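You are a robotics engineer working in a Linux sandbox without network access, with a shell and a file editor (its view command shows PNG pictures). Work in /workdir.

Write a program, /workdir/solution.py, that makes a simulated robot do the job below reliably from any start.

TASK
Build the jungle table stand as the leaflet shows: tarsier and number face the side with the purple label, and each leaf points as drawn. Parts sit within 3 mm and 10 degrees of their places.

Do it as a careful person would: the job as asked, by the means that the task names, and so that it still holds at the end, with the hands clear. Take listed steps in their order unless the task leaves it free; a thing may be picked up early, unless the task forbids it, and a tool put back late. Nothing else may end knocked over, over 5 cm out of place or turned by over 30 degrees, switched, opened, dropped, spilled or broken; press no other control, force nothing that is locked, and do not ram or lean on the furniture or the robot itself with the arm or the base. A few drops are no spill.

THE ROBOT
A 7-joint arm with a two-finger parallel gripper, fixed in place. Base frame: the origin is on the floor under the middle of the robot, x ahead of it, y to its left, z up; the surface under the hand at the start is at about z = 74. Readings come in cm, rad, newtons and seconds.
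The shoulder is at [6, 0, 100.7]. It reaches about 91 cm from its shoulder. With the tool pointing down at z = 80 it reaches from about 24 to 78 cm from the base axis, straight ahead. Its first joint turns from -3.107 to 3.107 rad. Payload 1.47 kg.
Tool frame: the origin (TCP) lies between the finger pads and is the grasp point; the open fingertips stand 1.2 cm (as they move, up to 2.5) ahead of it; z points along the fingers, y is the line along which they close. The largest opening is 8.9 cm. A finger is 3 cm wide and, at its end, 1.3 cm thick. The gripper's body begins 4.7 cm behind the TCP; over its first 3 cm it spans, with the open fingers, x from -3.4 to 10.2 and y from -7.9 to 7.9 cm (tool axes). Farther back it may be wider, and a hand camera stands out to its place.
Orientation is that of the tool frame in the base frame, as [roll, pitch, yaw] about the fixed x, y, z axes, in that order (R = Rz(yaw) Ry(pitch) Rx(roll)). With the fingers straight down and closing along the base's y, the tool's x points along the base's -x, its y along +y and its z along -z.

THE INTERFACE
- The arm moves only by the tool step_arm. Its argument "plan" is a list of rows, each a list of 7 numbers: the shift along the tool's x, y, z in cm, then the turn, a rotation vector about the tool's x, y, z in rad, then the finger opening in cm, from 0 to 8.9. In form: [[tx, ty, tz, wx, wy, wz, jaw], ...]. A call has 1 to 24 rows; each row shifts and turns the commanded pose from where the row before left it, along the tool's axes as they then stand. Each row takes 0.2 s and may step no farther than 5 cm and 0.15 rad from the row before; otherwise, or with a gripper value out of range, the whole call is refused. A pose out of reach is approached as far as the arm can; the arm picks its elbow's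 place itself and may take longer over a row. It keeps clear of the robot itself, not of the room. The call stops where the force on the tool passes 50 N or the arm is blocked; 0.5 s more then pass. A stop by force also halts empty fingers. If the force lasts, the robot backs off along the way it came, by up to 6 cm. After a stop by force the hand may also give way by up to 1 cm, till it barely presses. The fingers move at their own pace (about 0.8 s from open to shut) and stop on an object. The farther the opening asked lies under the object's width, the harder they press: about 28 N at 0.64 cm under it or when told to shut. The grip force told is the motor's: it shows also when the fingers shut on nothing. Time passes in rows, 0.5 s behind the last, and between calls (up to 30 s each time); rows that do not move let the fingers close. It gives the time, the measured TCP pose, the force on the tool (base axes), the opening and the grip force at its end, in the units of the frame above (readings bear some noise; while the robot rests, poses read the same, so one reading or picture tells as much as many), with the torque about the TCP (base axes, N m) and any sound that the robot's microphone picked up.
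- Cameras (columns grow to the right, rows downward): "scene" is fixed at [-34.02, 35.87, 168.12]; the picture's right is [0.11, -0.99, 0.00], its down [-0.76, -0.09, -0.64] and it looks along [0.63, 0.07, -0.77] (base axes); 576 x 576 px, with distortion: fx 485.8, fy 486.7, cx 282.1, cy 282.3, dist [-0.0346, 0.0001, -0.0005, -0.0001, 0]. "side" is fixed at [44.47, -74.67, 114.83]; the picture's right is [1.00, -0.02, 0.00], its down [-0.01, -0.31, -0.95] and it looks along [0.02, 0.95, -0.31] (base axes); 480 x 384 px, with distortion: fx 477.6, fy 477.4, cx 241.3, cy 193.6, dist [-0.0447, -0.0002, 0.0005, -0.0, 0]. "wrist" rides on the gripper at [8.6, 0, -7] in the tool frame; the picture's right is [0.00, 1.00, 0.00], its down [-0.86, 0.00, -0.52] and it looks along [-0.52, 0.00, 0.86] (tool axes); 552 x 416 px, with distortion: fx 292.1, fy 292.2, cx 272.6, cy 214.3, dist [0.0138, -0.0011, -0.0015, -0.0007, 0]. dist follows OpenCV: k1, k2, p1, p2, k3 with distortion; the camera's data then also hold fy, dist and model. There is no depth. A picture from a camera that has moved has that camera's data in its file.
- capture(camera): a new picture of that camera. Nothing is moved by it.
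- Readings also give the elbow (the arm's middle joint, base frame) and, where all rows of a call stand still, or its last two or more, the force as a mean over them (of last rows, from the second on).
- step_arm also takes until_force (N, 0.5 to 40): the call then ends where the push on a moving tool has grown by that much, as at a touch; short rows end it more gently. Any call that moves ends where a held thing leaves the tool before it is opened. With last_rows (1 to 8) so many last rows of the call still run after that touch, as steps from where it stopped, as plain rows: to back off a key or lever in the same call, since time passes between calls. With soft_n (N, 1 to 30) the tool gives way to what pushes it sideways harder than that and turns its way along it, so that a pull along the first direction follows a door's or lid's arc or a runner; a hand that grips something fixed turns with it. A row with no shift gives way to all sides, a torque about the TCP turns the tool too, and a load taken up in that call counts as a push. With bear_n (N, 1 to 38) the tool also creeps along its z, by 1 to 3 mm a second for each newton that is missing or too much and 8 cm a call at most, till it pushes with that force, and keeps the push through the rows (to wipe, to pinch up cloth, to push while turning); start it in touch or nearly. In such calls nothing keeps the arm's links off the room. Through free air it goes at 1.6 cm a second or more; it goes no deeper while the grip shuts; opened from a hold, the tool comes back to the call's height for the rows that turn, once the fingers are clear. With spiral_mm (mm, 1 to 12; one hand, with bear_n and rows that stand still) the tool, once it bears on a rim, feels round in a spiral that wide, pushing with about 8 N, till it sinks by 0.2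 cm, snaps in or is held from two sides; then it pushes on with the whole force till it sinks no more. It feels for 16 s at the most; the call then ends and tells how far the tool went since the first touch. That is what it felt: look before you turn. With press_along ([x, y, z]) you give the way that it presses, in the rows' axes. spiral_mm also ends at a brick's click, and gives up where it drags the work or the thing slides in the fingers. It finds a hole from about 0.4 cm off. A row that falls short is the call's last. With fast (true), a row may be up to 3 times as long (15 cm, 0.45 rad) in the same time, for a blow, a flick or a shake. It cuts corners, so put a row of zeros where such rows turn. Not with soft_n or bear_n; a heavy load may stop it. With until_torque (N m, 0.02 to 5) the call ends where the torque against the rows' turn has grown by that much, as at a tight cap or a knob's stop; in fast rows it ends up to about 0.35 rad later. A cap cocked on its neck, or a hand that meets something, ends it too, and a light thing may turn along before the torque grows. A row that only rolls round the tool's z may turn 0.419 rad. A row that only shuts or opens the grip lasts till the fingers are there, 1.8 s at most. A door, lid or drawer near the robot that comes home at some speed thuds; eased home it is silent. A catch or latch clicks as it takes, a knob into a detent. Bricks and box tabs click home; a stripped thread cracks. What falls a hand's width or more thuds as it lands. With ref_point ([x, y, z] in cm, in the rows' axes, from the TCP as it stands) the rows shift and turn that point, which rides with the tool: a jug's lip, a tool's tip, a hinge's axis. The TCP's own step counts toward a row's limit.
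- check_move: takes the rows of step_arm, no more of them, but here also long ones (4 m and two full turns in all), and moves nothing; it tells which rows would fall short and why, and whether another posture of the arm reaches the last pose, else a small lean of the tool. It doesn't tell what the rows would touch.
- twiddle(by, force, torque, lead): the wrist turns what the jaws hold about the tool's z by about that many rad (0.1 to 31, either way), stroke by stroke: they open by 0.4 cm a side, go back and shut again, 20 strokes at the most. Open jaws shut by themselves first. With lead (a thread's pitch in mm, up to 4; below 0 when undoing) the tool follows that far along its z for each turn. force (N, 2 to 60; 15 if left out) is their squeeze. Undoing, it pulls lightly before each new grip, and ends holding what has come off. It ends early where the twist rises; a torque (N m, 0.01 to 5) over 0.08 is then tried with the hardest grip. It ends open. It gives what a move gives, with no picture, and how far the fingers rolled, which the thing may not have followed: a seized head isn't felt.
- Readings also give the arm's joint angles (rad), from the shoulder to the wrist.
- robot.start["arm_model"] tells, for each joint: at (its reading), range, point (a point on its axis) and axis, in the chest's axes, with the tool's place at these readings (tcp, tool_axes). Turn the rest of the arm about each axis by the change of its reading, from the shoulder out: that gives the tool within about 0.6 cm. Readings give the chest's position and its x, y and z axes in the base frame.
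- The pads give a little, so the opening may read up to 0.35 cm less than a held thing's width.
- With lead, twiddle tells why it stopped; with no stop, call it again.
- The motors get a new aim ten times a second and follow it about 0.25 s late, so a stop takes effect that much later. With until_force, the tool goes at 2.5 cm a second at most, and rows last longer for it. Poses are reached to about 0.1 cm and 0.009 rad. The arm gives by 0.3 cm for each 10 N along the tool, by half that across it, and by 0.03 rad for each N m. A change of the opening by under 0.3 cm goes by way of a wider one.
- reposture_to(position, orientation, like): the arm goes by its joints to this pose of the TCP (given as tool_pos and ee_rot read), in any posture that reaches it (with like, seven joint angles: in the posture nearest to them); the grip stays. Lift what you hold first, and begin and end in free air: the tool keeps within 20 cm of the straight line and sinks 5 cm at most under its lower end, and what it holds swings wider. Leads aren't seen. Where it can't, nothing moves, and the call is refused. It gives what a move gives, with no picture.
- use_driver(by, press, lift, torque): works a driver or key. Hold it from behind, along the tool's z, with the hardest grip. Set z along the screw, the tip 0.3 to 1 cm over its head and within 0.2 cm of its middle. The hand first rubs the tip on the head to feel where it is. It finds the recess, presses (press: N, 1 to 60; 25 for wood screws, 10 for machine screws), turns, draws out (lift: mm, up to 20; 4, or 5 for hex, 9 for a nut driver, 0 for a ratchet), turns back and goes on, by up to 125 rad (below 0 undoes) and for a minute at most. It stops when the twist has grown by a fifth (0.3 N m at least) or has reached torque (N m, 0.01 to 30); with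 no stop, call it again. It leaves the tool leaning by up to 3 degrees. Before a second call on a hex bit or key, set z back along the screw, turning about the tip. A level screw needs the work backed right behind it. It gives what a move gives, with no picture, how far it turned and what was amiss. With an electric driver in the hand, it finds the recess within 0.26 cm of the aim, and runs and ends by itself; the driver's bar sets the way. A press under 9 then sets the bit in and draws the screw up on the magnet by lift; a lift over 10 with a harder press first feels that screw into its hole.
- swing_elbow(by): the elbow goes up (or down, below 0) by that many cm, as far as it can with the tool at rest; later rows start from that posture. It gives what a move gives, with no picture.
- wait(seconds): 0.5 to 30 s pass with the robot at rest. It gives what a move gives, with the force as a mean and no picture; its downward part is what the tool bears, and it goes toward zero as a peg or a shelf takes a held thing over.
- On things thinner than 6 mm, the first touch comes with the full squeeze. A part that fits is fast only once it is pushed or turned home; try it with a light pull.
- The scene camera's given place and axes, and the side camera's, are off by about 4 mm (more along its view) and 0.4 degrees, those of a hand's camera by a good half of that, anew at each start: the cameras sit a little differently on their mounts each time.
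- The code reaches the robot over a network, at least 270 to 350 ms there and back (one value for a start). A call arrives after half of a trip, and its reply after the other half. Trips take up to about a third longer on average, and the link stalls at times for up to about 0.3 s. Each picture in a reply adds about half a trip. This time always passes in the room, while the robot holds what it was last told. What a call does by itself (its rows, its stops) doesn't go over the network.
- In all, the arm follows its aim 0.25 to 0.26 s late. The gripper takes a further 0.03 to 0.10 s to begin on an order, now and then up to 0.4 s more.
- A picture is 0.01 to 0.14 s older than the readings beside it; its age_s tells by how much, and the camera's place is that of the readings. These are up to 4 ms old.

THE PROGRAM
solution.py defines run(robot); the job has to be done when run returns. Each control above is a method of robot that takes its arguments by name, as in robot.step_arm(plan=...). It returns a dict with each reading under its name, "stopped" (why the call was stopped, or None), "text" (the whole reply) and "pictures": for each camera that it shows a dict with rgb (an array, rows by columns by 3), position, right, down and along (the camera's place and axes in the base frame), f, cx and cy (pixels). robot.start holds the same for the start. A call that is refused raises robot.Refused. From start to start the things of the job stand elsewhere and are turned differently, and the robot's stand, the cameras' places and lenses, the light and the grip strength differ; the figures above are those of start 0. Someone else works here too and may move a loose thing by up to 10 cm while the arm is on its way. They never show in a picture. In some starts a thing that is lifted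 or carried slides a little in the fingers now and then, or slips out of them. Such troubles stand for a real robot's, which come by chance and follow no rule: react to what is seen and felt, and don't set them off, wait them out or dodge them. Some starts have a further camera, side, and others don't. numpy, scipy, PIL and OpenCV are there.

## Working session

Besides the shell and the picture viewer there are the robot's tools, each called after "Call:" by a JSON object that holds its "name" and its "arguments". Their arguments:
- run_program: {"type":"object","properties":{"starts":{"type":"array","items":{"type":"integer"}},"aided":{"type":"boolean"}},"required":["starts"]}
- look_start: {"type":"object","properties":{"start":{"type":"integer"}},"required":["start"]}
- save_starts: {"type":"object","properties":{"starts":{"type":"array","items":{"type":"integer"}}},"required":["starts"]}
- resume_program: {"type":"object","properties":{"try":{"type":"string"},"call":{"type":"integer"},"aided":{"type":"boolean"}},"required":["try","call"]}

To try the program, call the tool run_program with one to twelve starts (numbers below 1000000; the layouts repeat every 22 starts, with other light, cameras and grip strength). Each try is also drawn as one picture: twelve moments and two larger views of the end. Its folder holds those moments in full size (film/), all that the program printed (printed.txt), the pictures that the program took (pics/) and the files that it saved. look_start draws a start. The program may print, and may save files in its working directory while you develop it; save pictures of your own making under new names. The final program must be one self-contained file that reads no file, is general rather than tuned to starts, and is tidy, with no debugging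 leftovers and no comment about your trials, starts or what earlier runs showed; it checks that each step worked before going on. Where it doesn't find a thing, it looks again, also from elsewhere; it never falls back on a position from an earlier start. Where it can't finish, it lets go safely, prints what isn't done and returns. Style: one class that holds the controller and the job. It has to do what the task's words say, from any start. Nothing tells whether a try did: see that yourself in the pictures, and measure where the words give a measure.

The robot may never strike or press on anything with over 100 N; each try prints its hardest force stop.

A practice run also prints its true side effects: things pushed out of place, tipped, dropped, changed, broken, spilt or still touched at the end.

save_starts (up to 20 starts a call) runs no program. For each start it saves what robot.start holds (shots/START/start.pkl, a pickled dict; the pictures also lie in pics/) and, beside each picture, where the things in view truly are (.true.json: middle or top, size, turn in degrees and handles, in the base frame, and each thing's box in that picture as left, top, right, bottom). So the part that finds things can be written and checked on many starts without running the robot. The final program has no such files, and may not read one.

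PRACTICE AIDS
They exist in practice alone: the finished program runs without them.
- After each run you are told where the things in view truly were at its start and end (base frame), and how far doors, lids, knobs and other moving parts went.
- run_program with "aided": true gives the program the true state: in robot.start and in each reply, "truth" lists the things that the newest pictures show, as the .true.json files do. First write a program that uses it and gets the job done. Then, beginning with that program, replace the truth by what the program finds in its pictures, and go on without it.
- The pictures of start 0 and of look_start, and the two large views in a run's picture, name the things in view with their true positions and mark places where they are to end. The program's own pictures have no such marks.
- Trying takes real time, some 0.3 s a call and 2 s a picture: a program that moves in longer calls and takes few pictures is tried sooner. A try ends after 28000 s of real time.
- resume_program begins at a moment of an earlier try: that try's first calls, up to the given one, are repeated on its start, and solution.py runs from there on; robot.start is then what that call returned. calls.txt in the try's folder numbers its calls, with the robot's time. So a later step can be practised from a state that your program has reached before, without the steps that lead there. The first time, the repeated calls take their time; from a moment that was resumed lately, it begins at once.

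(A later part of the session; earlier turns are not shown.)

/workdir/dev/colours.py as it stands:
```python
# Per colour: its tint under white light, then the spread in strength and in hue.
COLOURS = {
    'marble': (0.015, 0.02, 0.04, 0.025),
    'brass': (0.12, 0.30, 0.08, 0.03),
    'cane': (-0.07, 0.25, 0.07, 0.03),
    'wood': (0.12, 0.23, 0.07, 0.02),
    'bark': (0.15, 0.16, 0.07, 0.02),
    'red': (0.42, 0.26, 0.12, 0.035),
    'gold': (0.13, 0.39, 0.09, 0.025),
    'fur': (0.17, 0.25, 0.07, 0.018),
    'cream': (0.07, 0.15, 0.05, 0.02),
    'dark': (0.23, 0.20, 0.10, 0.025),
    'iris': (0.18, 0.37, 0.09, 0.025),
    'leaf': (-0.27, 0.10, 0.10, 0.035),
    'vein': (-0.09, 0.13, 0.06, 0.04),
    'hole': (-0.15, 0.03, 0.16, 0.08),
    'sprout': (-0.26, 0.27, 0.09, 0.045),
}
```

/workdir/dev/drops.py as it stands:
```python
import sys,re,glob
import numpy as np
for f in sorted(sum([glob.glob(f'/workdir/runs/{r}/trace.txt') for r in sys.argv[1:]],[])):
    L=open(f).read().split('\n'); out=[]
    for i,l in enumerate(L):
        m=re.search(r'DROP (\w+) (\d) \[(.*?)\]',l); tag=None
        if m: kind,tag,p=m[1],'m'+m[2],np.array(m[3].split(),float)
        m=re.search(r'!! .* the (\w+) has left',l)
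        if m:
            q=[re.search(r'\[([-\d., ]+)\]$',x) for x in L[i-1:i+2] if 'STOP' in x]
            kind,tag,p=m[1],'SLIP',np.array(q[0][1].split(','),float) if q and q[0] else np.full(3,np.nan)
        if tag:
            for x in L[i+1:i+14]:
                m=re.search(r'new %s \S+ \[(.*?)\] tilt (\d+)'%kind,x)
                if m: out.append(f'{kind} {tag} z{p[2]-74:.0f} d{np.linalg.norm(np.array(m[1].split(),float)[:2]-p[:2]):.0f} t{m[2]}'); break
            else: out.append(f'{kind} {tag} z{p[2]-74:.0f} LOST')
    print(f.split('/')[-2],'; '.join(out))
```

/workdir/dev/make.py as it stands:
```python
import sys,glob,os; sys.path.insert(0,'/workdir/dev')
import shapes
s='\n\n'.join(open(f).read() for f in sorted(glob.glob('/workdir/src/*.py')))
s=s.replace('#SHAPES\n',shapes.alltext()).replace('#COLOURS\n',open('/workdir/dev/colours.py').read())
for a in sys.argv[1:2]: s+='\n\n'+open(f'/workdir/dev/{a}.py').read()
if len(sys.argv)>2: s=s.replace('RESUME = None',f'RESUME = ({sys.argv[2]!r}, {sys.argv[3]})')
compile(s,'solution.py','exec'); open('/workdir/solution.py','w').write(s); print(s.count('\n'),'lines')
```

Call:
{"name": "run_program", "arguments": {"starts": [210,211,212,213,214,215,216,217,218,219], "aided": true}}

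```text
start 210: the program ran to its end; ended at 3055 s after 1107 calls; force stops 0; side effects: none; picture: runs/031_start210/film.png
truly, at the start (base frame, cm): marble plinth middle [43.8, 30.4, 75.8], turned -57.0 degrees; bamboo cane middle [19.4, 70.8, 77.9], turned -58.0 degrees; bamboo cane middle [15.5, 53.8, 78.4], turned 38.0 degrees; bamboo cane middle [36.7, 58.7, 77.9], turned -61.0 degrees; bamboo cane middle [61.8, 40.6, 77.9], turned -121.0 degrees; bamboo cane middle [21.4, 49.0, 78.4], turned 31.0 degrees; bamboo leaf middle [21.4, 56.4, 75.9], turned -45.0 degrees; bamboo leaf middle [25.6, 25.0, 74.6], turned 158.0 degrees; bamboo leaf middle [14.2, 36.8, 75.2], turned 52.0 degrees; leaf crown middle [25.5, 41.1, 77.6], turned 53.0 degrees; number sign middle [89.6, 6.4, 77.8], turned 25.0 degrees; tree stump middle [76.1, 25.7, 75.9], turned 128.0 degrees; tarsier body middle [53.8, 5.2, 77.3], turned -85.0 degrees; tarsier head middle [62.0, -0.5, 76.9], turned 150.0 degrees; tarsier ear middle [50.1, 46.1, 75.5], turned 65.0 degrees; tarsier ear middle [61.5, -16.1, 75.5], turned -92.0 degrees
truly, at the end (base frame, cm): marble plinth middle [43.8, 30.4, 75.8], turned -57.0 degrees; bamboo cane middle [41.1, 38.2, 92.9], turned -147.0 degrees; bamboo cane middle [49.8, 24.7, 86.5], turned 33.0 degrees; bamboo cane middle [41.1, 38.2, 86.5], turned -147.0 degrees; bamboo cane middle [41.1, 38.2, 80.1], turned -57.0 degrees; bamboo cane middle [49.8, 24.7, 80.1], turned -57.0 degrees; bamboo leaf middle [51.6, 22.0, 82.8], turned -57.0 degrees; bamboo leaf middle [39.3, 40.9, 82.8], turned 123.0 degrees; bamboo leaf middle [43.8, 40.0, 89.2], turned 33.0 degrees; leaf crown middle [41.1, 38.2, 97.3], turned 32.0 degrees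; number sign middle [49.8, 24.7, 91.6], turned -56.0 degrees; tree stump middle [44.7, 31.0, 78.1], turned 123.0 degrees; tarsier body middle [45.2, 31.3, 81.4], turned -57.0 degrees; tarsier head middle [44.6, 31.0, 85.2], turned -58.0 degrees; tarsier ear middle [43.9, 32.2, 88.3], turned -58.0 degrees; tarsier ear middle [45.5, 29.8, 88.3], turned -57.0 degrees
left flower: the flower was dropped for practice
right flower: the flower was dropped for practice
right flower: the fingers met something beside the flower
head: the head was dropped for practice
right ear: the ear was dropped for practice
right ear: the ear cannot be gripped where it is
right ear: the ear cannot be gripped where it is
right ear: the ear cannot be gripped where it is
right ear: the ear cannot be gripped where it is
right ear: the ear cannot be gripped where it is
right ear: the ear cannot be gripped where it is
right ear: the ear cannot be gripped where it is
right ear: the ear cannot be gripped where it is
right ear: the ear cannot be gripped where it is
left leaf: the leaf was dropped for practice
right leaf: the leaf was dropped for practice
back leaf: the leaf was dropped for practice
sign: the sign was dropped for practice
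The stand is built.
END 17 3054.7 282 cpu 805 wall 3732

start 211: the program ran to its end; ended at 2327 s after 968 calls; force stops 0; side effects: none; picture: runs/031_start211/film.png
truly, at the start (base frame, cm): marble plinth middle [44.6, 32.1, 75.8], turned 149.0 degrees; bamboo cane middle [24.8, 57.6, 78.4], turned 108.0 degrees; bamboo cane middle [26.6, 41.4, 78.4], turned -72.0 degrees; bamboo cane middle [28.4, 53.2, 78.4], turned 26.0 degrees; bamboo cane middle [33.6, 20.0, 77.9], turned -163.0 degrees; bamboo cane middle [17.2, 40.7, 78.4], turned -97.0 degrees; bamboo leaf middle [17.7, 51.4, 75.1], turned 177.0 degrees; bamboo leaf middle [16.2, 76.1, 74.6], turned 114.0 degrees; bamboo leaf middle [10.1, 45.1, 75.9], turned -45.0 degrees; leaf crown middle [24.7, 27.3, 77.1], turned -88.0 degrees; number sign middle [67.1, 4.9, 78.3], turned 1.0 degrees; tree stump middle [73.0, -4.3, 75.9], turned 152.0 degrees; tarsier body middle [65.2, 17.8, 77.3], turned 26.0 degrees; tarsier head middle [60.8, 47.9, 76.4], turned -73.0 degrees; tarsier ear middle [61.9, 25.2, 76.0], turned -111.0 degrees; tarsier ear middle [79.6, -1.8, 75.5], turned -174.0 degrees
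truly, at the end (base frame, cm): marble plinth middle [44.6, 32.1, 75.8], turned 149.0 degrees; bamboo cane middle [50.4, 26.3, 92.9], turned 59.0 degrees; bamboo cane middle [36.7, 34.5, 80.1], turned -31.0 degrees; bamboo cane middle [50.5, 26.3, 86.5], turned 59.0 degrees; bamboo cane middle [50.4, 26.3, 80.1], turned 149.0 degrees; bamboo cane middle [36.7, 34.5, 86.5], turned -121.0 degrees; bamboo leaf middle [48.8, 23.5, 89.2], turned -121.0 degrees; bamboo leaf middle [33.9, 36.2, 82.8], turned 149.0 degrees; bamboo leaf middle [53.3, 24.6, 82.8], turned -30.0 degrees; leaf crown middle [50.5, 26.2, 97.3], turned 149.0 degrees; number sign middle [36.7, 34.5, 91.6], turned -30.0 degrees; tree stump middle [44.0, 31.1, 78.1], turned -121.0 degrees; tarsier body middle [43.7, 30.6, 81.4], turned 149.0 degrees; tarsier head middle [44.0, 31.1, 85.2], turned 150.0 degrees; tarsier ear middle [45.3, 30.4, 88.3], turned 148.0 degrees; tarsier ear middle [42.7, 31.8, 88.3], turned 150.0 degrees
right flower: the flower was dropped for practice
body: the body was dropped for practice
body: the body has left the fingers
left ear: the ear was dropped for practice
right ear: the ear was dropped for practice
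left leaf: the leaf has left the fingers
left leaf: the leaf was dropped for practice
left leaf: the leaf has left the fingers
left leaf: the fingers met something beside the leaf
right leaf: the leaf was dropped for practice
back leaf: the leaf was dropped for practice
sign: the sign was dropped for practice
crown: the crown was dropped for practice
The stand is built.
END 17 2326.6 252 cpu 373 wall 2422

start 212: the program ran to its end; ended at 2278 s after 937 calls; force stops 0; side effects: none; picture: runs/031_start212/film.png
truly, at the start (base frame, cm): marble plinth middle [45.9, -2.4, 75.8], turned -92.0 degrees; bamboo cane middle [46.8, 21.4, 78.4], turned 28.0 degrees; bamboo cane middle [60.9, -1.4, 77.9], turned 65.0 degrees; bamboo cane middle [60.0, 5.8, 77.9], turned -129.0 degrees; bamboo cane middle [59.1, 26.4, 78.4], turned 13.0 degrees; bamboo cane middle [43.6, 13.9, 78.4], turned 73.0 degrees; bamboo leaf middle [59.5, 38.3, 75.2], turned -91.0 degrees; bamboo leaf middle [42.0, 29.7, 75.9], turned -90.0 degrees; bamboo leaf middle [30.1, 18.6, 75.3], turned -109.0 degrees; leaf crown middle [35.1, 3.8, 77.1], turned 173.0 degrees; number sign middle [39.7, -40.0, 78.3], turned 39.0 degrees; tree stump middle [51.0, -34.4, 76.4], turned -43.0 degrees; tarsier body middle [31.6, -4.2, 76.8], turned -117.0 degrees; tarsier head middle [57.3, -25.7, 76.9], turned -178.0 degrees; tarsier ear middle [79.1, -21.7, 75.5], turned 157.0 degrees; tarsier ear middle [32.7, -11.8, 75.5], turned -108.0 degrees
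truly, at the end (base frame, cm): marble plinth middle [45.9, -2.4, 75.8], turned -92.0 degrees; bamboo cane middle [47.7, -10.4, 86.5], turned -1.0 degrees; bamboo cane middle [48.2, 5.5, 80.1], turned 179.0 degrees; bamboo cane middle [47.7, -10.4, 80.1], turned 179.0 degrees; bamboo cane middle [59.4, 26.4, 78.4], turned 14.0 degrees; bamboo cane middle [48.1, 5.6, 86.5], turned 89.0 degrees; bamboo leaf middle [56.1, 9.0, 74.6], turned -6.0 degrees; bamboo leaf middle [47.7, -13.7, 82.8], turned -91.0 degrees; bamboo leaf middle [48.2, 8.8, 82.8], turned 89.0 degrees; leaf crown middle [35.1, 3.8, 77.1], turned 173.0 degrees; number sign middle [39.7, -40.0, 78.3], turned 39.0 degrees; tree stump middle [47.1, -2.4, 78.1], turned -2.0 degrees; tarsier body middle [47.6, -2.4, 81.4], turned -92.0 degrees; tarsier head middle [47.0, -2.4, 85.2], turned -91.0 degrees; tarsier ear middle [47.1, -3.8, 88.3], turned -91.0 degrees; tarsier ear middle [47.1, -0.9, 88.3], turned -91.0 degrees
left flower: the flower was dropped for practice
right flower: the flower was dropped for practice
head: the head was dropped for practice
low left cane: the cane was dropped for practice
left leaf: the leaf was dropped for practice
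right leaf: the leaf was dropped for practice
back leaf: the leaf was dropped for practice
back leaf: the fingers met something beside the leaf
back leaf: the fingers met something beside the leaf
back leaf: the fingers met something beside the leaf
back leaf: the fingers met something beside the leaf
back leaf: the fingers met something beside the leaf
back leaf: the fingers met something beside the leaf
back leaf: the fingers met something beside the leaf
back leaf: the fingers met something beside the leaf
back leaf: the fingers met something beside the leaf
back leaf: the fingers met something beside the leaf
back leaf: the fingers met something beside the leaf
back leaf: the fingers met something beside the leaf
back leaf: the fingers met something beside the leaf
back leaf: the fingers met something beside the leaf
back leaf: the fingers met something beside the leaf
back leaf: the fingers met something beside the leaf
back leaf: the fingers met something beside the leaf
back leaf: the fingers met something beside the leaf
back leaf: the fingers met something beside the leaf
back leaf: the fingers met something beside the leaf
back leaf: the fingers met something beside the leaf
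back leaf: the fingers met something beside the leaf
back leaf: the fingers met something beside the leaf
back leaf: the fingers met something beside the leaf
back leaf: the fingers met something beside the leaf
back leaf: the fingers met something beside the leaf
back leaf: the fingers met something beside the leaf
back leaf: the fingers met something beside the leaf
back leaf: the fingers met something beside the leaf
Not done: back leaf, top left cane, sign, crown
END 13 2278.2 251 cpu 378 wall 2289

start 213: the program ran to its end; ended at 1224 s after 490 calls; force stops 0; side effects: jungle head on the floor; picture: runs/031_start213/film.png
truly, at the start (base frame, cm): marble plinth middle [37.3, 30.0, 75.8], turned -47.0 degrees; bamboo cane middle [1.8, 49.7, 78.4], turned -83.0 degrees; bamboo cane middle [14.0, 59.5, 78.4], turned 34.0 degrees; bamboo cane middle [46.9, 45.6, 77.9], turned -128.0 degrees; bamboo cane middle [48.7, 40.5, 77.9], turned 77.0 degrees; bamboo cane middle [35.1, 17.3, 77.9], turned -55.0 degrees; bamboo leaf middle [14.9, 66.3, 75.3], turned 143.0 degrees; bamboo leaf middle [26.7, 57.5, 75.1], turned -9.0 degrees; bamboo leaf middle [26.7, 20.5, 74.6], turned 3.0 degrees; leaf crown middle [24.0, 44.5, 77.6], turned 171.0 degrees; number sign middle [67.7, 20.2, 78.3], turned 22.0 degrees; tree stump middle [59.1, 0.4, 76.4], turned 48.0 degrees; tarsier body middle [55.6, 51.3, 76.8], turned 98.0 degrees; tarsier head middle [72.3, -2.6, 76.4], turned -108.0 degrees; tarsier ear middle [55.1, 10.4, 76.0], turned 6.0 degrees; tarsier ear middle [68.0, 8.7, 76.0], turned 166.0 degrees
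truly, at the end (base frame, cm): marble plinth middle [37.3, 30.0, 75.8], turned -47.0 degrees; bamboo cane middle [1.8, 49.7, 78.4], turned -83.0 degrees; bamboo cane middle [14.0, 59.5, 78.4], turned 34.0 degrees; bamboo cane middle [46.9, 45.6, 77.9], turned -128.0 degrees; bamboo cane middle [48.7, 40.5, 77.9], turned 77.0 degrees; bamboo cane middle [35.1, 17.3, 77.9], turned -55.0 degrees; bamboo leaf middle [14.9, 66.3, 75.3], turned 143.0 degrees; bamboo leaf middle [26.7, 57.5, 75.1], turned -9.0 degrees; bamboo leaf middle [26.7, 20.5, 74.6], turned 3.0 degrees; leaf crown middle [24.0, 44.5, 77.6], turned 171.0 degrees; number sign middle [67.7, 20.3, 78.3], turned 22.0 degrees; tree stump middle [38.1, 30.8, 78.1], turned 133.0 degrees; tarsier body middle [38.5, 31.2, 81.4], turned -48.0 degrees; tarsier head middle [-97.6, -58.5, 2.5], turned 176.0 degrees; tarsier ear middle [55.0, 10.4, 76.0], turned 6.0 degrees; tarsier ear middle [67.9, 8.7, 76.0], turned 166.0 degrees
right flower: the flower was dropped for practice
head: the head was dropped for practice
head: the head has left the fingers
head: no head is to be seen
head: no head is to be seen
head: no head is to be seen
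head: no head is to be seen
head: no head is to be seen
head: no head is to be seen
Not done: head, left ear, right ear, low left cane, low right cane, left leaf, right leaf, middle left cane, top right cane, back leaf, top left cane, sign, crown
END 4 1223.7 156 cpu 410 wall 1735

start 214: the program ran to its end; ended at 2218 s after 998 calls; force stops 0; side effects: jungle cane4 on the floor; jungle leaf1 on the floor; picture: runs/031_start214/film.png
truly, at the start (base frame, cm): marble plinth middle [53.0, 11.7, 75.8], turned 66.0 degrees; bamboo cane middle [40.9, 36.1, 78.4], turned -85.0 degrees; bamboo cane middle [49.3, 30.2, 78.4], turned -63.0 degrees; bamboo cane middle [39.3, 13.5, 77.9], turned 171.0 degrees; bamboo cane middle [72.1, 13.9, 77.9], turned 52.0 degrees; bamboo cane middle [32.4, 45.5, 77.9], turned 57.0 degrees; bamboo leaf middle [55.0, 44.7, 75.9], turned -90.0 degrees; bamboo leaf middle [63.2, 37.3, 75.6], turned -37.0 degrees; bamboo leaf middle [39.0, 44.7, 75.9], turned -90.0 degrees; leaf crown middle [35.9, 29.6, 77.6], turned 166.0 degrees; number sign middle [71.0, -24.2, 77.8], turned 42.0 degrees; tree stump middle [38.3, -24.9, 76.4], turned 37.0 degrees; tarsier body middle [60.0, -40.4, 76.8], turned 125.0 degrees; tarsier head middle [78.0, 4.0, 76.4], turned 37.0 degrees; tarsier ear middle [65.8, 2.3, 75.5], turned 139.0 degrees; tarsier ear middle [49.6, -22.4, 76.0], turned -134.0 degrees
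truly, at the end (base frame, cm): marble plinth middle [53.0, 11.7, 75.8], turned 66.0 degrees; bamboo cane middle [47.9, 5.2, 86.5], turned -113.0 degrees; bamboo cane middle [47.9, 5.2, 80.1], turned 156.0 degrees; bamboo cane middle [54.3, 19.8, 86.5], turned -24.0 degrees; bamboo cane middle [54.4, 19.8, 80.1], turned 66.0 degrees; bamboo cane middle [7.7, 45.0, 1.4], turned 92.0 degrees; bamboo leaf middle [46.6, 2.2, 82.8], turned -114.0 degrees; bamboo leaf middle [24.5, 30.6, 0.6], turned 102.0 degrees; bamboo leaf middle [55.7, 22.8, 82.8], turned 66.0 degrees; leaf crown middle [35.7, 29.5, 77.6], turned 167.0 degrees; number sign middle [71.0, -24.2, 77.8], turned 42.0 degrees; tree stump middle [51.9, 12.2, 78.1], turned 66.0 degrees; tarsier body middle [51.4, 12.5, 81.4], turned 66.0 degrees; tarsier head middle [51.9, 12.2, 85.2], turned 66.0 degrees; tarsier ear middle [51.3, 10.9, 88.3], turned 67.0 degrees; tarsier ear middle [52.4, 13.6, 88.3], turned 65.0 degrees
left flower: the flower was dropped for practice
left flower: the fingers met something beside the flower
left flower: the fingers met something beside the flower
body: the body was dropped for practice
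low left cane: the cane was dropped for practice
low left cane: the fingers did not close on the cane as they should
low left cane: the fingers did not close on the cane as they should
left leaf: the leaf was dropped for practice
right leaf: the leaf was dropped for practice
top right cane: the cane was dropped for practice
back leaf: no leaf is to be seen
back leaf: no leaf is to be seen
back leaf: no leaf is to be seen
back leaf: no leaf is to be seen
back leaf: no leaf is to be seen
back leaf: no leaf is to be seen
Not done: back leaf, top left cane, sign, crown
END 13 2217.6 309 cpu 261 wall 2073

start 215: the program ran to its end; ended at 1916 s after 808 calls; force stops 0; side effects: none; picture: runs/031_start215/film.png
truly, at the start (base frame, cm): marble plinth middle [43.0, 5.3, 75.8], turned 0.0 degrees; bamboo cane middle [54.2, 51.4, 77.9], turned 81.0 degrees; bamboo cane middle [39.7, 39.8, 78.4], turned -137.0 degrees; bamboo cane middle [62.6, 32.8, 77.9], turned 16.0 degrees; bamboo cane middle [51.6, 44.7, 78.4], turned -97.0 degrees; bamboo cane middle [30.1, 16.9, 77.9], turned -127.0 degrees; bamboo leaf middle [35.8, 28.4, 75.1], turned -153.0 degrees; bamboo leaf middle [54.3, 20.8, 75.2], turned 74.0 degrees; bamboo leaf middle [34.0, 39.7, 75.9], turned -90.0 degrees; leaf crown middle [46.7, 27.4, 77.6], turned -71.0 degrees; number sign middle [70.7, -7.7, 77.8], turned -67.0 degrees; tree stump middle [31.8, -21.7, 76.4], turned -94.0 degrees; tarsier body middle [73.8, 0.5, 76.8], turned 145.0 degrees; tarsier head middle [47.6, -31.8, 76.9], turned -7.0 degrees; tarsier ear middle [39.0, -26.2, 76.0], turned -116.0 degrees; tarsier ear middle [66.8, -42.1, 75.5], turned 59.0 degrees
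truly, at the end (base frame, cm): marble plinth middle [43.0, 5.3, 75.8], turned 0.0 degrees; bamboo cane middle [35.1, 7.3, 92.9], turned -1.0 degrees; bamboo cane middle [35.0, 7.3, 86.5], turned 179.0 degrees; bamboo cane middle [51.0, 7.3, 80.1], turned 0.0 degrees; bamboo cane middle [51.0, 7.2, 86.5], turned -90.0 degrees; bamboo cane middle [35.0, 7.3, 80.1], turned -91.0 degrees; bamboo leaf middle [35.1, 10.6, 89.2], turned 90.0 degrees; bamboo leaf middle [31.8, 7.3, 82.8], turned 179.0 degrees; bamboo leaf middle [54.3, 7.2, 82.8], turned 0.0 degrees; leaf crown middle [35.1, 7.3, 97.3], turned -90.0 degrees; number sign middle [51.0, 7.2, 91.6], turned 0.0 degrees; tree stump middle [43.0, 6.5, 78.1], turned -90.0 degrees; tarsier body middle [43.0, 7.0, 81.4], turned 0.0 degrees; tarsier head middle [43.0, 6.4, 85.2], turned -1.0 degrees; tarsier ear middle [41.5, 6.4, 88.3], turned -1.0 degrees; tarsier ear middle [44.4, 6.4, 88.3], turned 0.0 degrees
head: the head was dropped for practice
left ear: the ear was dropped for practice
right ear: the ear has left the fingers
low left cane: the cane has left the fingers
left leaf: the leaf was dropped for practice
right leaf: the leaf was dropped for practice
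top right cane: the cane was dropped for practice
back leaf: the leaf was dropped for practice
sign: the sign was dropped for practice
The stand is built.
END 17 1916.0 202 cpu 225 wall 1866

start 216: the program ran to its end; ended at 2340 s after 967 calls; force stops 0; side effects: jungle leaf2 on the floor; picture: runs/031_start216/film.png
truly, at the start (base frame, cm): marble plinth middle [40.7, 28.3, 75.8], turned 43.0 degrees; bamboo cane middle [16.7, 71.7, 77.9], turned 11.0 degrees; bamboo cane middle [18.3, 51.9, 78.4], turned 109.0 degrees; bamboo cane middle [24.8, 54.6, 78.4], turned 48.0 degrees; bamboo cane middle [22.7, 34.9, 77.9], turned 35.0 degrees; bamboo cane middle [16.6, 42.6, 78.4], turned 97.0 degrees; bamboo leaf middle [19.5, 63.0, 75.8], turned -41.0 degrees; bamboo leaf middle [11.2, 58.7, 75.3], turned 150.0 degrees; bamboo leaf middle [30.6, 34.3, 74.6], turned 33.0 degrees; leaf crown middle [47.5, 52.6, 77.1], turned -115.0 degrees; number sign middle [64.4, 5.7, 78.3], turned -167.0 degrees; tree stump middle [84.5, 35.9, 75.9], turned -136.0 degrees; tarsier body middle [57.5, 39.1, 76.8], turned 39.0 degrees; tarsier head middle [57.1, 50.1, 76.4], turned -51.0 degrees; tarsier ear middle [65.3, 15.9, 76.0], turned 136.0 degrees; tarsier ear middle [52.5, 20.6, 76.0], turned 92.0 degrees
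truly, at the end (base frame, cm): marble plinth middle [40.7, 28.3, 75.8], turned 43.0 degrees; bamboo cane middle [16.7, 71.7, 77.9], turned 11.0 degrees; bamboo cane middle [45.3, 35.2, 86.5], turned -47.0 degrees; bamboo cane middle [33.5, 24.4, 86.5], turned 43.0 degrees; bamboo cane middle [33.5, 24.4, 80.1], turned -47.0 degrees; bamboo cane middle [45.2, 35.2, 80.1], turned 43.0 degrees; bamboo leaf middle [47.6, 37.5, 82.8], turned 43.0 degrees; bamboo leaf middle [31.1, 22.2, 82.8], turned -137.0 degrees; bamboo leaf middle [64.0, -7.1, 0.6], turned 72.0 degrees; leaf crown middle [47.4, 53.1, 77.1], turned -110.0 degrees; number sign middle [64.4, 5.7, 78.3], turned -167.0 degrees; tree stump middle [39.9, 29.2, 78.1], turned -48.0 degrees; tarsier body middle [39.5, 29.6, 81.4], turned 42.0 degrees; tarsier head middle [39.9, 29.2, 85.2], turned 42.0 degrees; tarsier ear middle [40.9, 30.3, 88.3], turned 42.0 degrees; tarsier ear middle [38.8, 28.3, 88.3], turned 42.0 degrees
left flower: the flower has left the fingers
right flower: the flower was dropped for practice
head: the head has left the fingers
left leaf: the leaf was dropped for practice
right leaf: the leaf was dropped for practice
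top right cane: the cane was dropped for practice
top right cane: the fingers did not close on the cane as they should
top right cane: the cane has left the fingers
back leaf: the leaf was dropped for practice
back leaf: the leaf is not where it was
back leaf: no leaf is to be seen
back leaf: no leaf is to be seen
back leaf: no leaf is to be seen
back leaf: no leaf is to be seen
back leaf: no leaf is to be seen
back leaf: no leaf is to be seen
Not done: back leaf, top left cane, sign, crown
END 13 2340.2 282 cpu 392 wall 2376

start 217: the program ran to its end; ended at 2307 s after 962 calls; force stops 0; side effects: none; picture: runs/031_start217/film.png
truly, at the start (base frame, cm): marble plinth middle [49.7, 29.3, 75.8], turned 44.0 degrees; bamboo cane middle [20.8, 76.3, 77.9], turned 128.0 degrees; bamboo cane middle [63.6, 46.3, 77.9], turned 6.0 degrees; bamboo cane middle [47.2, 43.8, 77.9], turned 146.0 degrees; bamboo cane middle [27.3, 41.4, 78.4], turned -153.0 degrees; bamboo cane middle [10.9, 72.2, 77.9], turned -39.0 degrees; bamboo leaf middle [20.5, 54.9, 75.1], turned 81.0 degrees; bamboo leaf middle [45.0, 50.1, 74.6], turned 39.0 degrees; bamboo leaf middle [26.6, 25.3, 74.6], turned -143.0 degrees; leaf crown middle [15.8, 36.5, 77.6], turned -159.0 degrees; number sign middle [74.3, -5.0, 77.8], turned 161.0 degrees; tree stump middle [57.8, 9.4, 76.4], turned -117.0 degrees; tarsier body middle [48.0, 7.2, 77.3], turned -60.0 degrees; tarsier head middle [74.4, 7.7, 76.9], turned 108.0 degrees; tarsier ear middle [56.0, 19.2, 76.0], turned -22.0 degrees; tarsier ear middle [91.4, 4.3, 75.5], turned -83.0 degrees
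truly, at the end (base frame, cm): marble plinth middle [49.7, 29.3, 75.8], turned 44.0 degrees; bamboo cane middle [54.0, 36.3, 86.5], turned 135.0 degrees; bamboo cane middle [54.0, 36.3, 80.1], turned 45.0 degrees; bamboo cane middle [42.6, 25.1, 80.1], turned 44.0 degrees; bamboo cane middle [42.5, 25.1, 86.5], turned -135.0 degrees; bamboo cane middle [42.6, 25.1, 92.9], turned -135.0 degrees; bamboo leaf middle [40.3, 27.4, 89.2], turned 135.0 degrees; bamboo leaf middle [40.2, 22.9, 82.8], turned -136.0 degrees; bamboo leaf middle [56.3, 38.7, 82.8], turned 45.0 degrees; leaf crown middle [42.6, 25.1, 97.3], turned 45.0 degrees; number sign middle [54.0, 36.4, 91.6], turned -136.0 degrees; tree stump middle [48.8, 30.2, 78.1], turned -46.0 degrees; tarsier body middle [48.4, 30.5, 81.4], turned 44.0 degrees; tarsier head middle [48.8, 30.1, 85.2], turned 44.0 degrees; tarsier ear middle [47.7, 29.1, 88.3], turned 45.0 degrees; tarsier ear middle [49.8, 31.2, 88.3], turned 44.0 degrees
stump: the fingers did not close on the stump as they should
stump: the stump was dropped for practice
left flower: the flower was dropped for practice
right flower: the flower was dropped for practice
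body: the body was dropped for practice
head: the head was dropped for practice
right ear: the ear was dropped for practice
left leaf: the leaf was dropped for practice
left leaf: the leaf has left the fingers
left leaf: the leaf has left the fingers
right leaf: the leaf was dropped for practice
right leaf: the leaf has left the fingers
back leaf: the leaf was dropped for practice
top left cane: the cane has left the fingers
crown: the crown was dropped for practice
The stand is built.
END 17 2306.7 248 cpu 336 wall 2317

start 218: the program ran to its end; ended at 2359 s after 970 calls; force stops 0; side effects: none; picture: runs/031_start218/film.png
truly, at the start (base frame, cm): marble plinth middle [41.2, 27.8, 75.8], turned -47.0 degrees; bamboo cane middle [10.8, 35.3, 77.9], turned 111.0 degrees; bamboo cane middle [10.8, 68.2, 77.9], turned -123.0 degrees; bamboo cane middle [65.4, 46.7, 77.9], turned -24.0 degrees; bamboo cane middle [55.4, 31.7, 77.9], turned 170.0 degrees; bamboo cane middle [33.1, 20.4, 77.9], turned 64.0 degrees; bamboo leaf middle [23.7, 56.5, 75.9], turned -46.0 degrees; bamboo leaf middle [28.8, 45.7, 75.1], turned -11.0 degrees; bamboo leaf middle [16.6, 74.4, 74.6], turned -27.0 degrees; leaf crown middle [38.7, 49.1, 77.6], turned 135.0 degrees; number sign middle [64.2, 9.9, 78.3], turned -148.0 degrees; tree stump middle [26.3, 23.5, 75.9], turned -177.0 degrees; tarsier body middle [54.3, 15.4, 77.3], turned -130.0 degrees; tarsier head middle [47.1, 39.5, 76.4], turned -109.0 degrees; tarsier ear middle [36.2, 12.2, 75.5], turned 101.0 degrees; tarsier ear middle [77.2, 31.6, 75.5], turned 30.0 degrees
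truly, at the end (base frame, cm): marble plinth middle [41.2, 27.8, 75.8], turned -47.0 degrees; bamboo cane middle [37.2, 35.0, 86.5], turned 43.0 degrees; bamboo cane middle [37.2, 35.0, 92.9], turned -137.0 degrees; bamboo cane middle [48.2, 23.4, 86.5], turned -46.0 degrees; bamboo cane middle [48.2, 23.4, 80.1], turned 133.0 degrees; bamboo cane middle [37.2, 35.0, 80.1], turned -137.0 degrees; bamboo leaf middle [35.0, 37.4, 82.8], turned 133.0 degrees; bamboo leaf middle [50.4, 21.0, 82.8], turned -47.0 degrees; bamboo leaf middle [39.6, 37.2, 89.2], turned 43.0 degrees; leaf crown middle [37.2, 35.0, 97.3], turned 133.0 degrees; number sign middle [48.2, 23.4, 91.6], turned 134.0 degrees; tree stump middle [42.1, 28.6, 78.1], turned -137.0 degrees; tarsier body middle [42.4, 29.0, 81.4], turned -47.0 degrees; tarsier head middle [42.0, 28.6, 85.2], turned -46.0 degrees; tarsier ear middle [41.0, 29.7, 88.3], turned -46.0 degrees; tarsier ear middle [43.0, 27.6, 88.3], turned -46.0 degrees
stump: the stump was dropped for practice
body: the body has left the fingers
body: the body was dropped for practice
body: the body has left the fingers
left leaf: the leaf was dropped for practice
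left leaf: the leaf has left the fingers
right leaf: the leaf was dropped for practice
middle left cane: the cane was dropped for practice
back leaf: the leaf was dropped for practice
back leaf: the leaf has left the fingers
back leaf: the leaf has left the fingers
The stand is built.
END 17 2358.9 253 cpu 318 wall 2280

start 219: the program ran to its end; ended at 3351 s after 1325 calls; force stops 0; side effects: none; picture: runs/031_start219/film.png
truly, at the start (base frame, cm): marble plinth middle [75.3, -16.3, 75.8], turned 176.0 degrees; bamboo cane middle [61.4, 40.8, 77.9], turned -44.0 degrees; bamboo cane middle [48.0, -8.8, 77.9], turned 48.0 degrees; bamboo cane middle [62.6, 25.2, 77.9], turned -4.0 degrees; bamboo cane middle [49.8, 0.3, 77.9], turned 98.0 degrees; bamboo cane middle [29.7, -14.3, 77.9], turned -97.0 degrees; bamboo leaf middle [29.9, 3.9, 75.0], turned 86.0 degrees; bamboo leaf middle [42.0, 24.7, 75.9], turned -90.0 degrees; bamboo leaf middle [29.3, 12.7, 75.4], turned 178.0 degrees; leaf crown middle [50.4, 24.5, 77.6], turned -32.0 degrees; number sign middle [77.2, -46.6, 77.8], turned 39.0 degrees; tree stump middle [53.5, -17.5, 75.9], turned 86.0 degrees; tarsier body middle [35.7, -55.3, 76.8], turned -55.0 degrees; tarsier head middle [68.5, -35.3, 76.4], turned 121.0 degrees; tarsier ear middle [40.6, -34.6, 76.0], turned -81.0 degrees; tarsier ear middle [25.7, -50.2, 74.6], turned -53.0 degrees
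truly, at the end (base frame, cm): marble plinth middle [63.3, -14.2, 75.8], turned 125.0 degrees; bamboo cane middle [66.2, -21.8, 92.9], turned -145.0 degrees; bamboo cane middle [57.1, -8.8, 80.1], turned -145.0 degrees; bamboo cane middle [57.1, -8.8, 86.5], turned -54.0 degrees; bamboo cane middle [66.2, -21.9, 80.1], turned 35.0 degrees; bamboo cane middle [66.2, -21.8, 86.5], turned -145.0 degrees; bamboo leaf middle [68.1, -24.5, 82.8], turned -55.0 degrees; bamboo leaf middle [63.6, -23.7, 89.2], turned -145.0 degrees; bamboo leaf middle [55.2, -6.1, 82.8], turned 125.0 degrees; leaf crown middle [66.3, -21.8, 97.3], turned -145.0 degrees; number sign middle [57.1, -8.7, 91.6], turned -54.0 degrees; tree stump middle [62.3, -14.9, 78.1], turned 35.0 degrees; tarsier body middle [61.9, -15.2, 81.4], turned 125.0 degrees; tarsier head middle [62.3, -14.8, 85.2], turned 125.0 degrees; tarsier ear middle [63.1, -16.0, 88.3], turned 125.0 degrees; tarsier ear middle [61.5, -13.7, 88.3], turned 125.0 degrees
stump: the stump was dropped for practice
left flower: the flower was dropped for practice
body: the body was dropped for practice
body: the fingers did not close on the body as they should
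head: the head was dropped for practice
head: the fingers did not close on the head as they should
right ear: the ear was dropped for practice
low left cane: the cane was dropped for practice
low right cane: the fingers did not close on the cane as they should
left leaf: the leaf was dropped for practice
right leaf: the leaf was dropped for practice
top right cane: the cane was dropped for practice
back leaf: the leaf was dropped for practice
crown: the crown was dropped for practice
The stand is built.
END 17 3351.2 327 cpu 620 wall 3746
```

```bash
cd /workdir; python3 dev/make.py >/dev/null; python3 dev/drops.py '031*'; grep -h " load " runs/031*/trace.txt | awk '{print $4,$5}' | python3 -c "
import sys,numpy as np
a=np.loadtxt(sys.stdin); print(len(a),np.percentile(a,[0,1,50,99,100],axis=0).T)"; du -sh runs/031*| tr '\n' ' '; df -h . | tail -1
```

```text
031_start210 flower m0 z9 d3 t77; flower m0 z6 d3 t79; head m0 z4 d3 t173; ear m0 z18 d4 t127; leaf m0 z7 d1 t22; leaf m0 z20 d6 t90; leaf m0 z9 d1 t21; sign m0 z8 d1 t0
031_start211 flower m0 z4 d4 t180; body m0 z4 d2 t0; body SLIP z16 d5 t78; ear m0 z4 d3 t1; ear m0 z4 d1 t89; leaf SLIP z15 d5 t21; leaf m0 z18 d12 t22; leaf SLIP znan dnan t21; leaf m0 z9 d5 t22; leaf m0 z6 d1 t22; sign m0 z10 d2 t0; crown m0 z15 d1 t0
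031_start212 flower m0 z9 d5 t77; flower m0 z6 d3 t77; head m0 z4 d4 t0; cane m0 z4 d2 t0; leaf m0 z11 d4 t22; leaf m0 z18 d23 t22; leaf m0 z14 d4 t169
031_start213 flower m0 z6 d8 t76; head m0 z6 d2 t110; head SLIP z12 LOST
031_start214 flower m0 z10 d5 t79; body m0 z4 d2 t99; cane m0 z4 d1 t90; leaf m0 z20 LOST; leaf m0 z13 d2 t21; cane m0 z13 LOST
031_start215 head m0 z9 d3 t1; ear m0 z5 d2 t1; ear SLIP z5 d2 t91; cane SLIP z15 d8 t0; leaf m0 z18 d3 t22; leaf m0 z6 d4 t166; cane m0 z13 d8 t88; leaf m0 z13 d8 t17; sign m0 z8 d2 t1
031_start216 flower SLIP z10 d4 t78; flower m0 z6 d4 t0; head SLIP z20 d22 t101; leaf m0 z11 d1 t17; leaf m0 z7 d3 t22; cane m0 z13 d12 t90; cane SLIP z10 d5 t90; leaf m0 z9 d6 t169
031_start217 stump m0 z6 d2 t0; flower m0 z4 d3 t1; flower m0 z6 d6 t78; body m0 z7 d3 t0; head m0 z8 d4 t0; ear m0 z4 d5 t0; leaf m0 z13 d4 t170; leaf SLIP z12 d7 t171; leaf SLIP z11 d3 t22; leaf m0 z13 d5 t170; leaf SLIP z7 d2 t170; leaf m0 z7 d4 t10; cane SLIP znan dnan t90; crown m0 z20 d3 t0
031_start218 stump m0 z9 d1 t0; body SLIP z10 d3 t100; body m0 z4 d3 t98; body SLIP z17 d4 t1; leaf m0 z11 d2 t21; leaf SLIP z6 d2 t21; leaf m0 z11 d2 t21; cane m0 z5 d3 t90; leaf m0 z12 d8 t168; leaf SLIP z10 d17 t166; leaf SLIP z11 d9 t170
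031_start219 stump m0 z6 d1 t0; flower m0 z6 d2 t1; body m0 z4 d2 t99; head m0 z13 d16 t169; ear m0 z8 d10 t100; cane m0 z19 d32 t91; leaf m0 z13 d6 t24; leaf m0 z5 d5 t89; cane m0 z10 d2 t90; leaf m0 z20 d8 t168; crown m0 z15 d3 t84
350 [[-1.3     -1.053    0.2      1.351    1.6    ]
 [ 0.       0.01     0.032    0.06302  0.077  ]]
154M	runs/031_start210 144M	runs/031_start211 140M	runs/031_start212 89M	runs/031_start213 172M	runs/031_start214 108M	runs/031_start215 150M	runs/031_start216 132M	runs/031_start217 139M	runs/031_start218 168M	runs/031_start219 /dev/vda        252G  4.0G   78G   5% /
```

```bash
cd /workdir && t(){ echo "## $1"; grep -n -m1 -B$3 -A$4 "$2" runs/031_start$1/trace.txt | cut -d' ' -f1- | cut -c1-165; }; t 212 "met something" 16 12; t 213 "head has left" 22 6; t 216 "not where it was" 22 3
```

```text
## 212
252-[1386s p156] ===== back leaf call 619
253-[1399s p158] measured leaf 0.85 [59.55 41.75 74.15] yaw -90 tilt 7 loose 4 clutter 1013
254-[1399s p158] aside leaf 4.4 0
255-[1399s p158] grip w2.70 cost 3.41 [-1.03 -0.38  2.88] pitch 0 q [ 0.5   0.89  0.26  1.03 -0.21  1.25 -0.41]
256-[1415s p159] gap 2.66 27.9
257-[1417s p159] load 0.7 0.046
258-[1423s p159] SOUND ['heard: thud']
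259-[1423s p159] DROP leaf 0 [54.13 13.38 88.31]
260-[1423s p159] !! back leaf the leaf was dropped for practice
261-[1446s p162] inspected False m0.73
262-[1446s p162] ===== back leaf call 642
263-[1461s p164] new leaf 0.95 [52.6   9.4  75.43] tilt 169
264-[1473s p166] measured leaf 0.91 [52.59  9.39 75.42] yaw -171 tilt 170 loose 4 clutter 1134
265-[1473s p166] aside leaf inf 0
266-[1473s p166] grip w3.70 cost 29.75 [ 3.73 -0.16 -0.67] pitch 170 q [ 0.42  0.21 -0.15  1.99  0.03  0.94 -1.5 ]
267-[1489s p167] STOP stopped in row 10: the force on the tool changed by as much as was ask [-0.8  0.   1. ] [56.14, 9.11, 77.29]
268:[1489s p167] !! back leaf the fingers met something beside the leaf
269-[1491s p167] ===== back leaf call 656
270-[1500s p169] measured leaf 0.92 [52.58  9.37 75.39] yaw -172 tilt 170 loose 4 clutter 1101
271-[1500s p169] aside leaf inf 0
272-[1500s p169] grip w3.70 cost 32.01 [ 5.29  0.08 -0.4 ] pitch 170 q [ 0.39  0.21 -0.12  1.99  0.03  0.94 -1.5 ]
273-[1516s p170] STOP stopped in row 11: the force on the tool changed by as much as was ask [ 0.3 -0.5 -0.2] [57.73, 8.69, 77.27]
274-[1516s p170] !! back leaf the fingers met something beside the leaf
275-[1517s p170] ===== back leaf call 666
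276-[1526s p172] measured leaf 0.92 [52.59  9.39 75.41] yaw -170 tilt 170 loose 4 clutter 1096
277-[1526s p172] aside leaf inf 0
278-[1526s p172] grip w3.70 cost 39.17 [ 5.1  -0.12 -0.43] pitch 170 q [ 0.37  0.22 -0.1   1.98  0.02  0.95 -1.49]
279-[1542s p173] STOP stopped in row 12: the force on the tool changed by as much as was ask [-0.9  0.1  2. ] [57.45, 8.93, 77.31]
280-[1542s p173] !! back leaf the fingers met something beside the leaf
## 213
102-[567s p73] gap 0.61 27.5
103-[569s p73] load 0.4 0.051
104-[574s p73] SOUND ['heard: thud']
105-[574s p73] DROP head 0 [58.99 18.8  79.58]
106-[574s p73] !! head the head was dropped for practice
107-[602s p76] inspected False m0.71
108-[602s p76] ===== head call 291
109-[616s p78] new head 0.96 [58.31 16.41 77.77] tilt 110
110-[640s p80] measured head 0.94 [58.37 16.4  77.81] yaw -96 tilt 110 loose 13 clutter 339
111-[640s p80] aside head inf 0
112-[640s p80] grip w5.62 cost 7.80 [0.07 1.38 3.09] pitch 80 q [ 0.39  0.31 -0.05  1.96  0.02  0.87 -1.55]
113-[662s p81] gap 5.66 27.8
114-[664s p81] load 0.7 0.017
115-[666s p81] set down [ 63.62 -10.49  74.27] tilt 11
116-[674s p82] held [0.03 0.07 0.04] [ 0.  -0.6 -2.1] m0.63 | [0.03 0.07 0.04] [ 0.  -0.6 -2.1] m0.63 gap 5.66
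117-[679s p82] STOP stopped in row 9: the force on the tool changed by as much as was aske [ 0.8  0.  -0.1] [63.16, -11.13, 77.54]
118-[682s p82] ===== head call 314
119-[696s p84] measured head 0.89 [ 63.66 -10.5   74.01] yaw 144 tilt 0 loose 13 clutter 418
120-[696s p84] grip w0.60 cost 0.20 [-0.  -0.   6.6] pitch 0 q [-0.36  0.56  0.24  1.62 -0.15  0.98  0.1 ]
121-[717s p85] gap 0.6 27.6
122-[719s p85] load 0.3 0.033
123-[726s p85] STOP stopped in row 21: the held thing left the tool; the commanded pose is [-0.4  1.1 -0.6] [49.67, 22.32, 86.42]
124:[726s p85] !! head the head has left the fingers
125-[728s p85] SOUND ['heard: thud']
126-[754s p88] inspected False m0.72
127-[754s p88] ===== head call 340
128-[832s p101] !! head no head is to be seen
129-[864s p101] ===== head call 371
130-[903s p112] !! head no head is to be seen
## 216
312-[1881s p199] press left -0.00 [0.09 0.04] [ 1.3 -0.3  0.6]
313-[1884s p200] check [ 0.04 -0.03  0.07] [ 0.2 -0.  -0.9] m0.72 True True
314-[1884s p200] ===== back leaf call 762
315-[1897s p202] measured leaf 0.59 [67.22 -7.15 74.48] yaw -57 tilt 21 loose 4 clutter 337
316-[1897s p202] grip w2.70 cost 2.83 [-1.34 -0.49  2.41] pitch 10 q [-0.14  0.69  0.01  1.42 -0.01  1.04 -1.55]
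317-[1914s p203] gap 2.66 27.5
318-[1916s p203] load -0.1 0.014
319-[1924s p203] DROP leaf 0 [49.31 18.44 83.11]
320-[1924s p203] !! back leaf the leaf was dropped for practice
321-[1925s p203] ===== back leaf call 776
322-[1935s p205] new leaf 0.89 [54.51 16.03 75.89] tilt 169
323-[1951s p207] measured leaf 0.85 [54.5  16.01 75.93] yaw -87 tilt 170 loose 4 clutter 686
324-[1951s p207] aside leaf inf 0
325-[1951s p207] grip w2.67 cost 15.10 [-0.02 -0.01 -1.72] pitch 160 q [ 0.25  0.32  0.15  1.92 -0.06  0.91  0.04]
326-[1969s p208] gap 2.69 27.8
327-[1972s p208] load 0.3 0.057
328-[1973s p208] set down [ 65.96 -13.79  81.14] tilt 77
329-[1982s p209] held [-0.04 -0.04 -0.03] [-0.7  0.   0.1] m0.59 | [-0.09 -0.05 -0.06] [-0.9 -0.1 -0.2] m0.58 gap 2.69
330-[1986s p209] STOP stopped in row 8: the force on the tool changed by as much as was aske [ 0.9 -0.3 -0.6] [65.07, -15.18, 80.79]
331-[1988s p209] SOUND ['heard: thud']
332-[2012s p212] inspected False m0.70
333-[2012s p212] ===== back leaf call 810
334:[2031s p214] !! back leaf the leaf is not where it was
335-[2034s p214] ===== back leaf call 817
336-[2092s p227] !! back leaf no leaf is to be seen
337-[2098s p227] ===== back leaf call 846
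```

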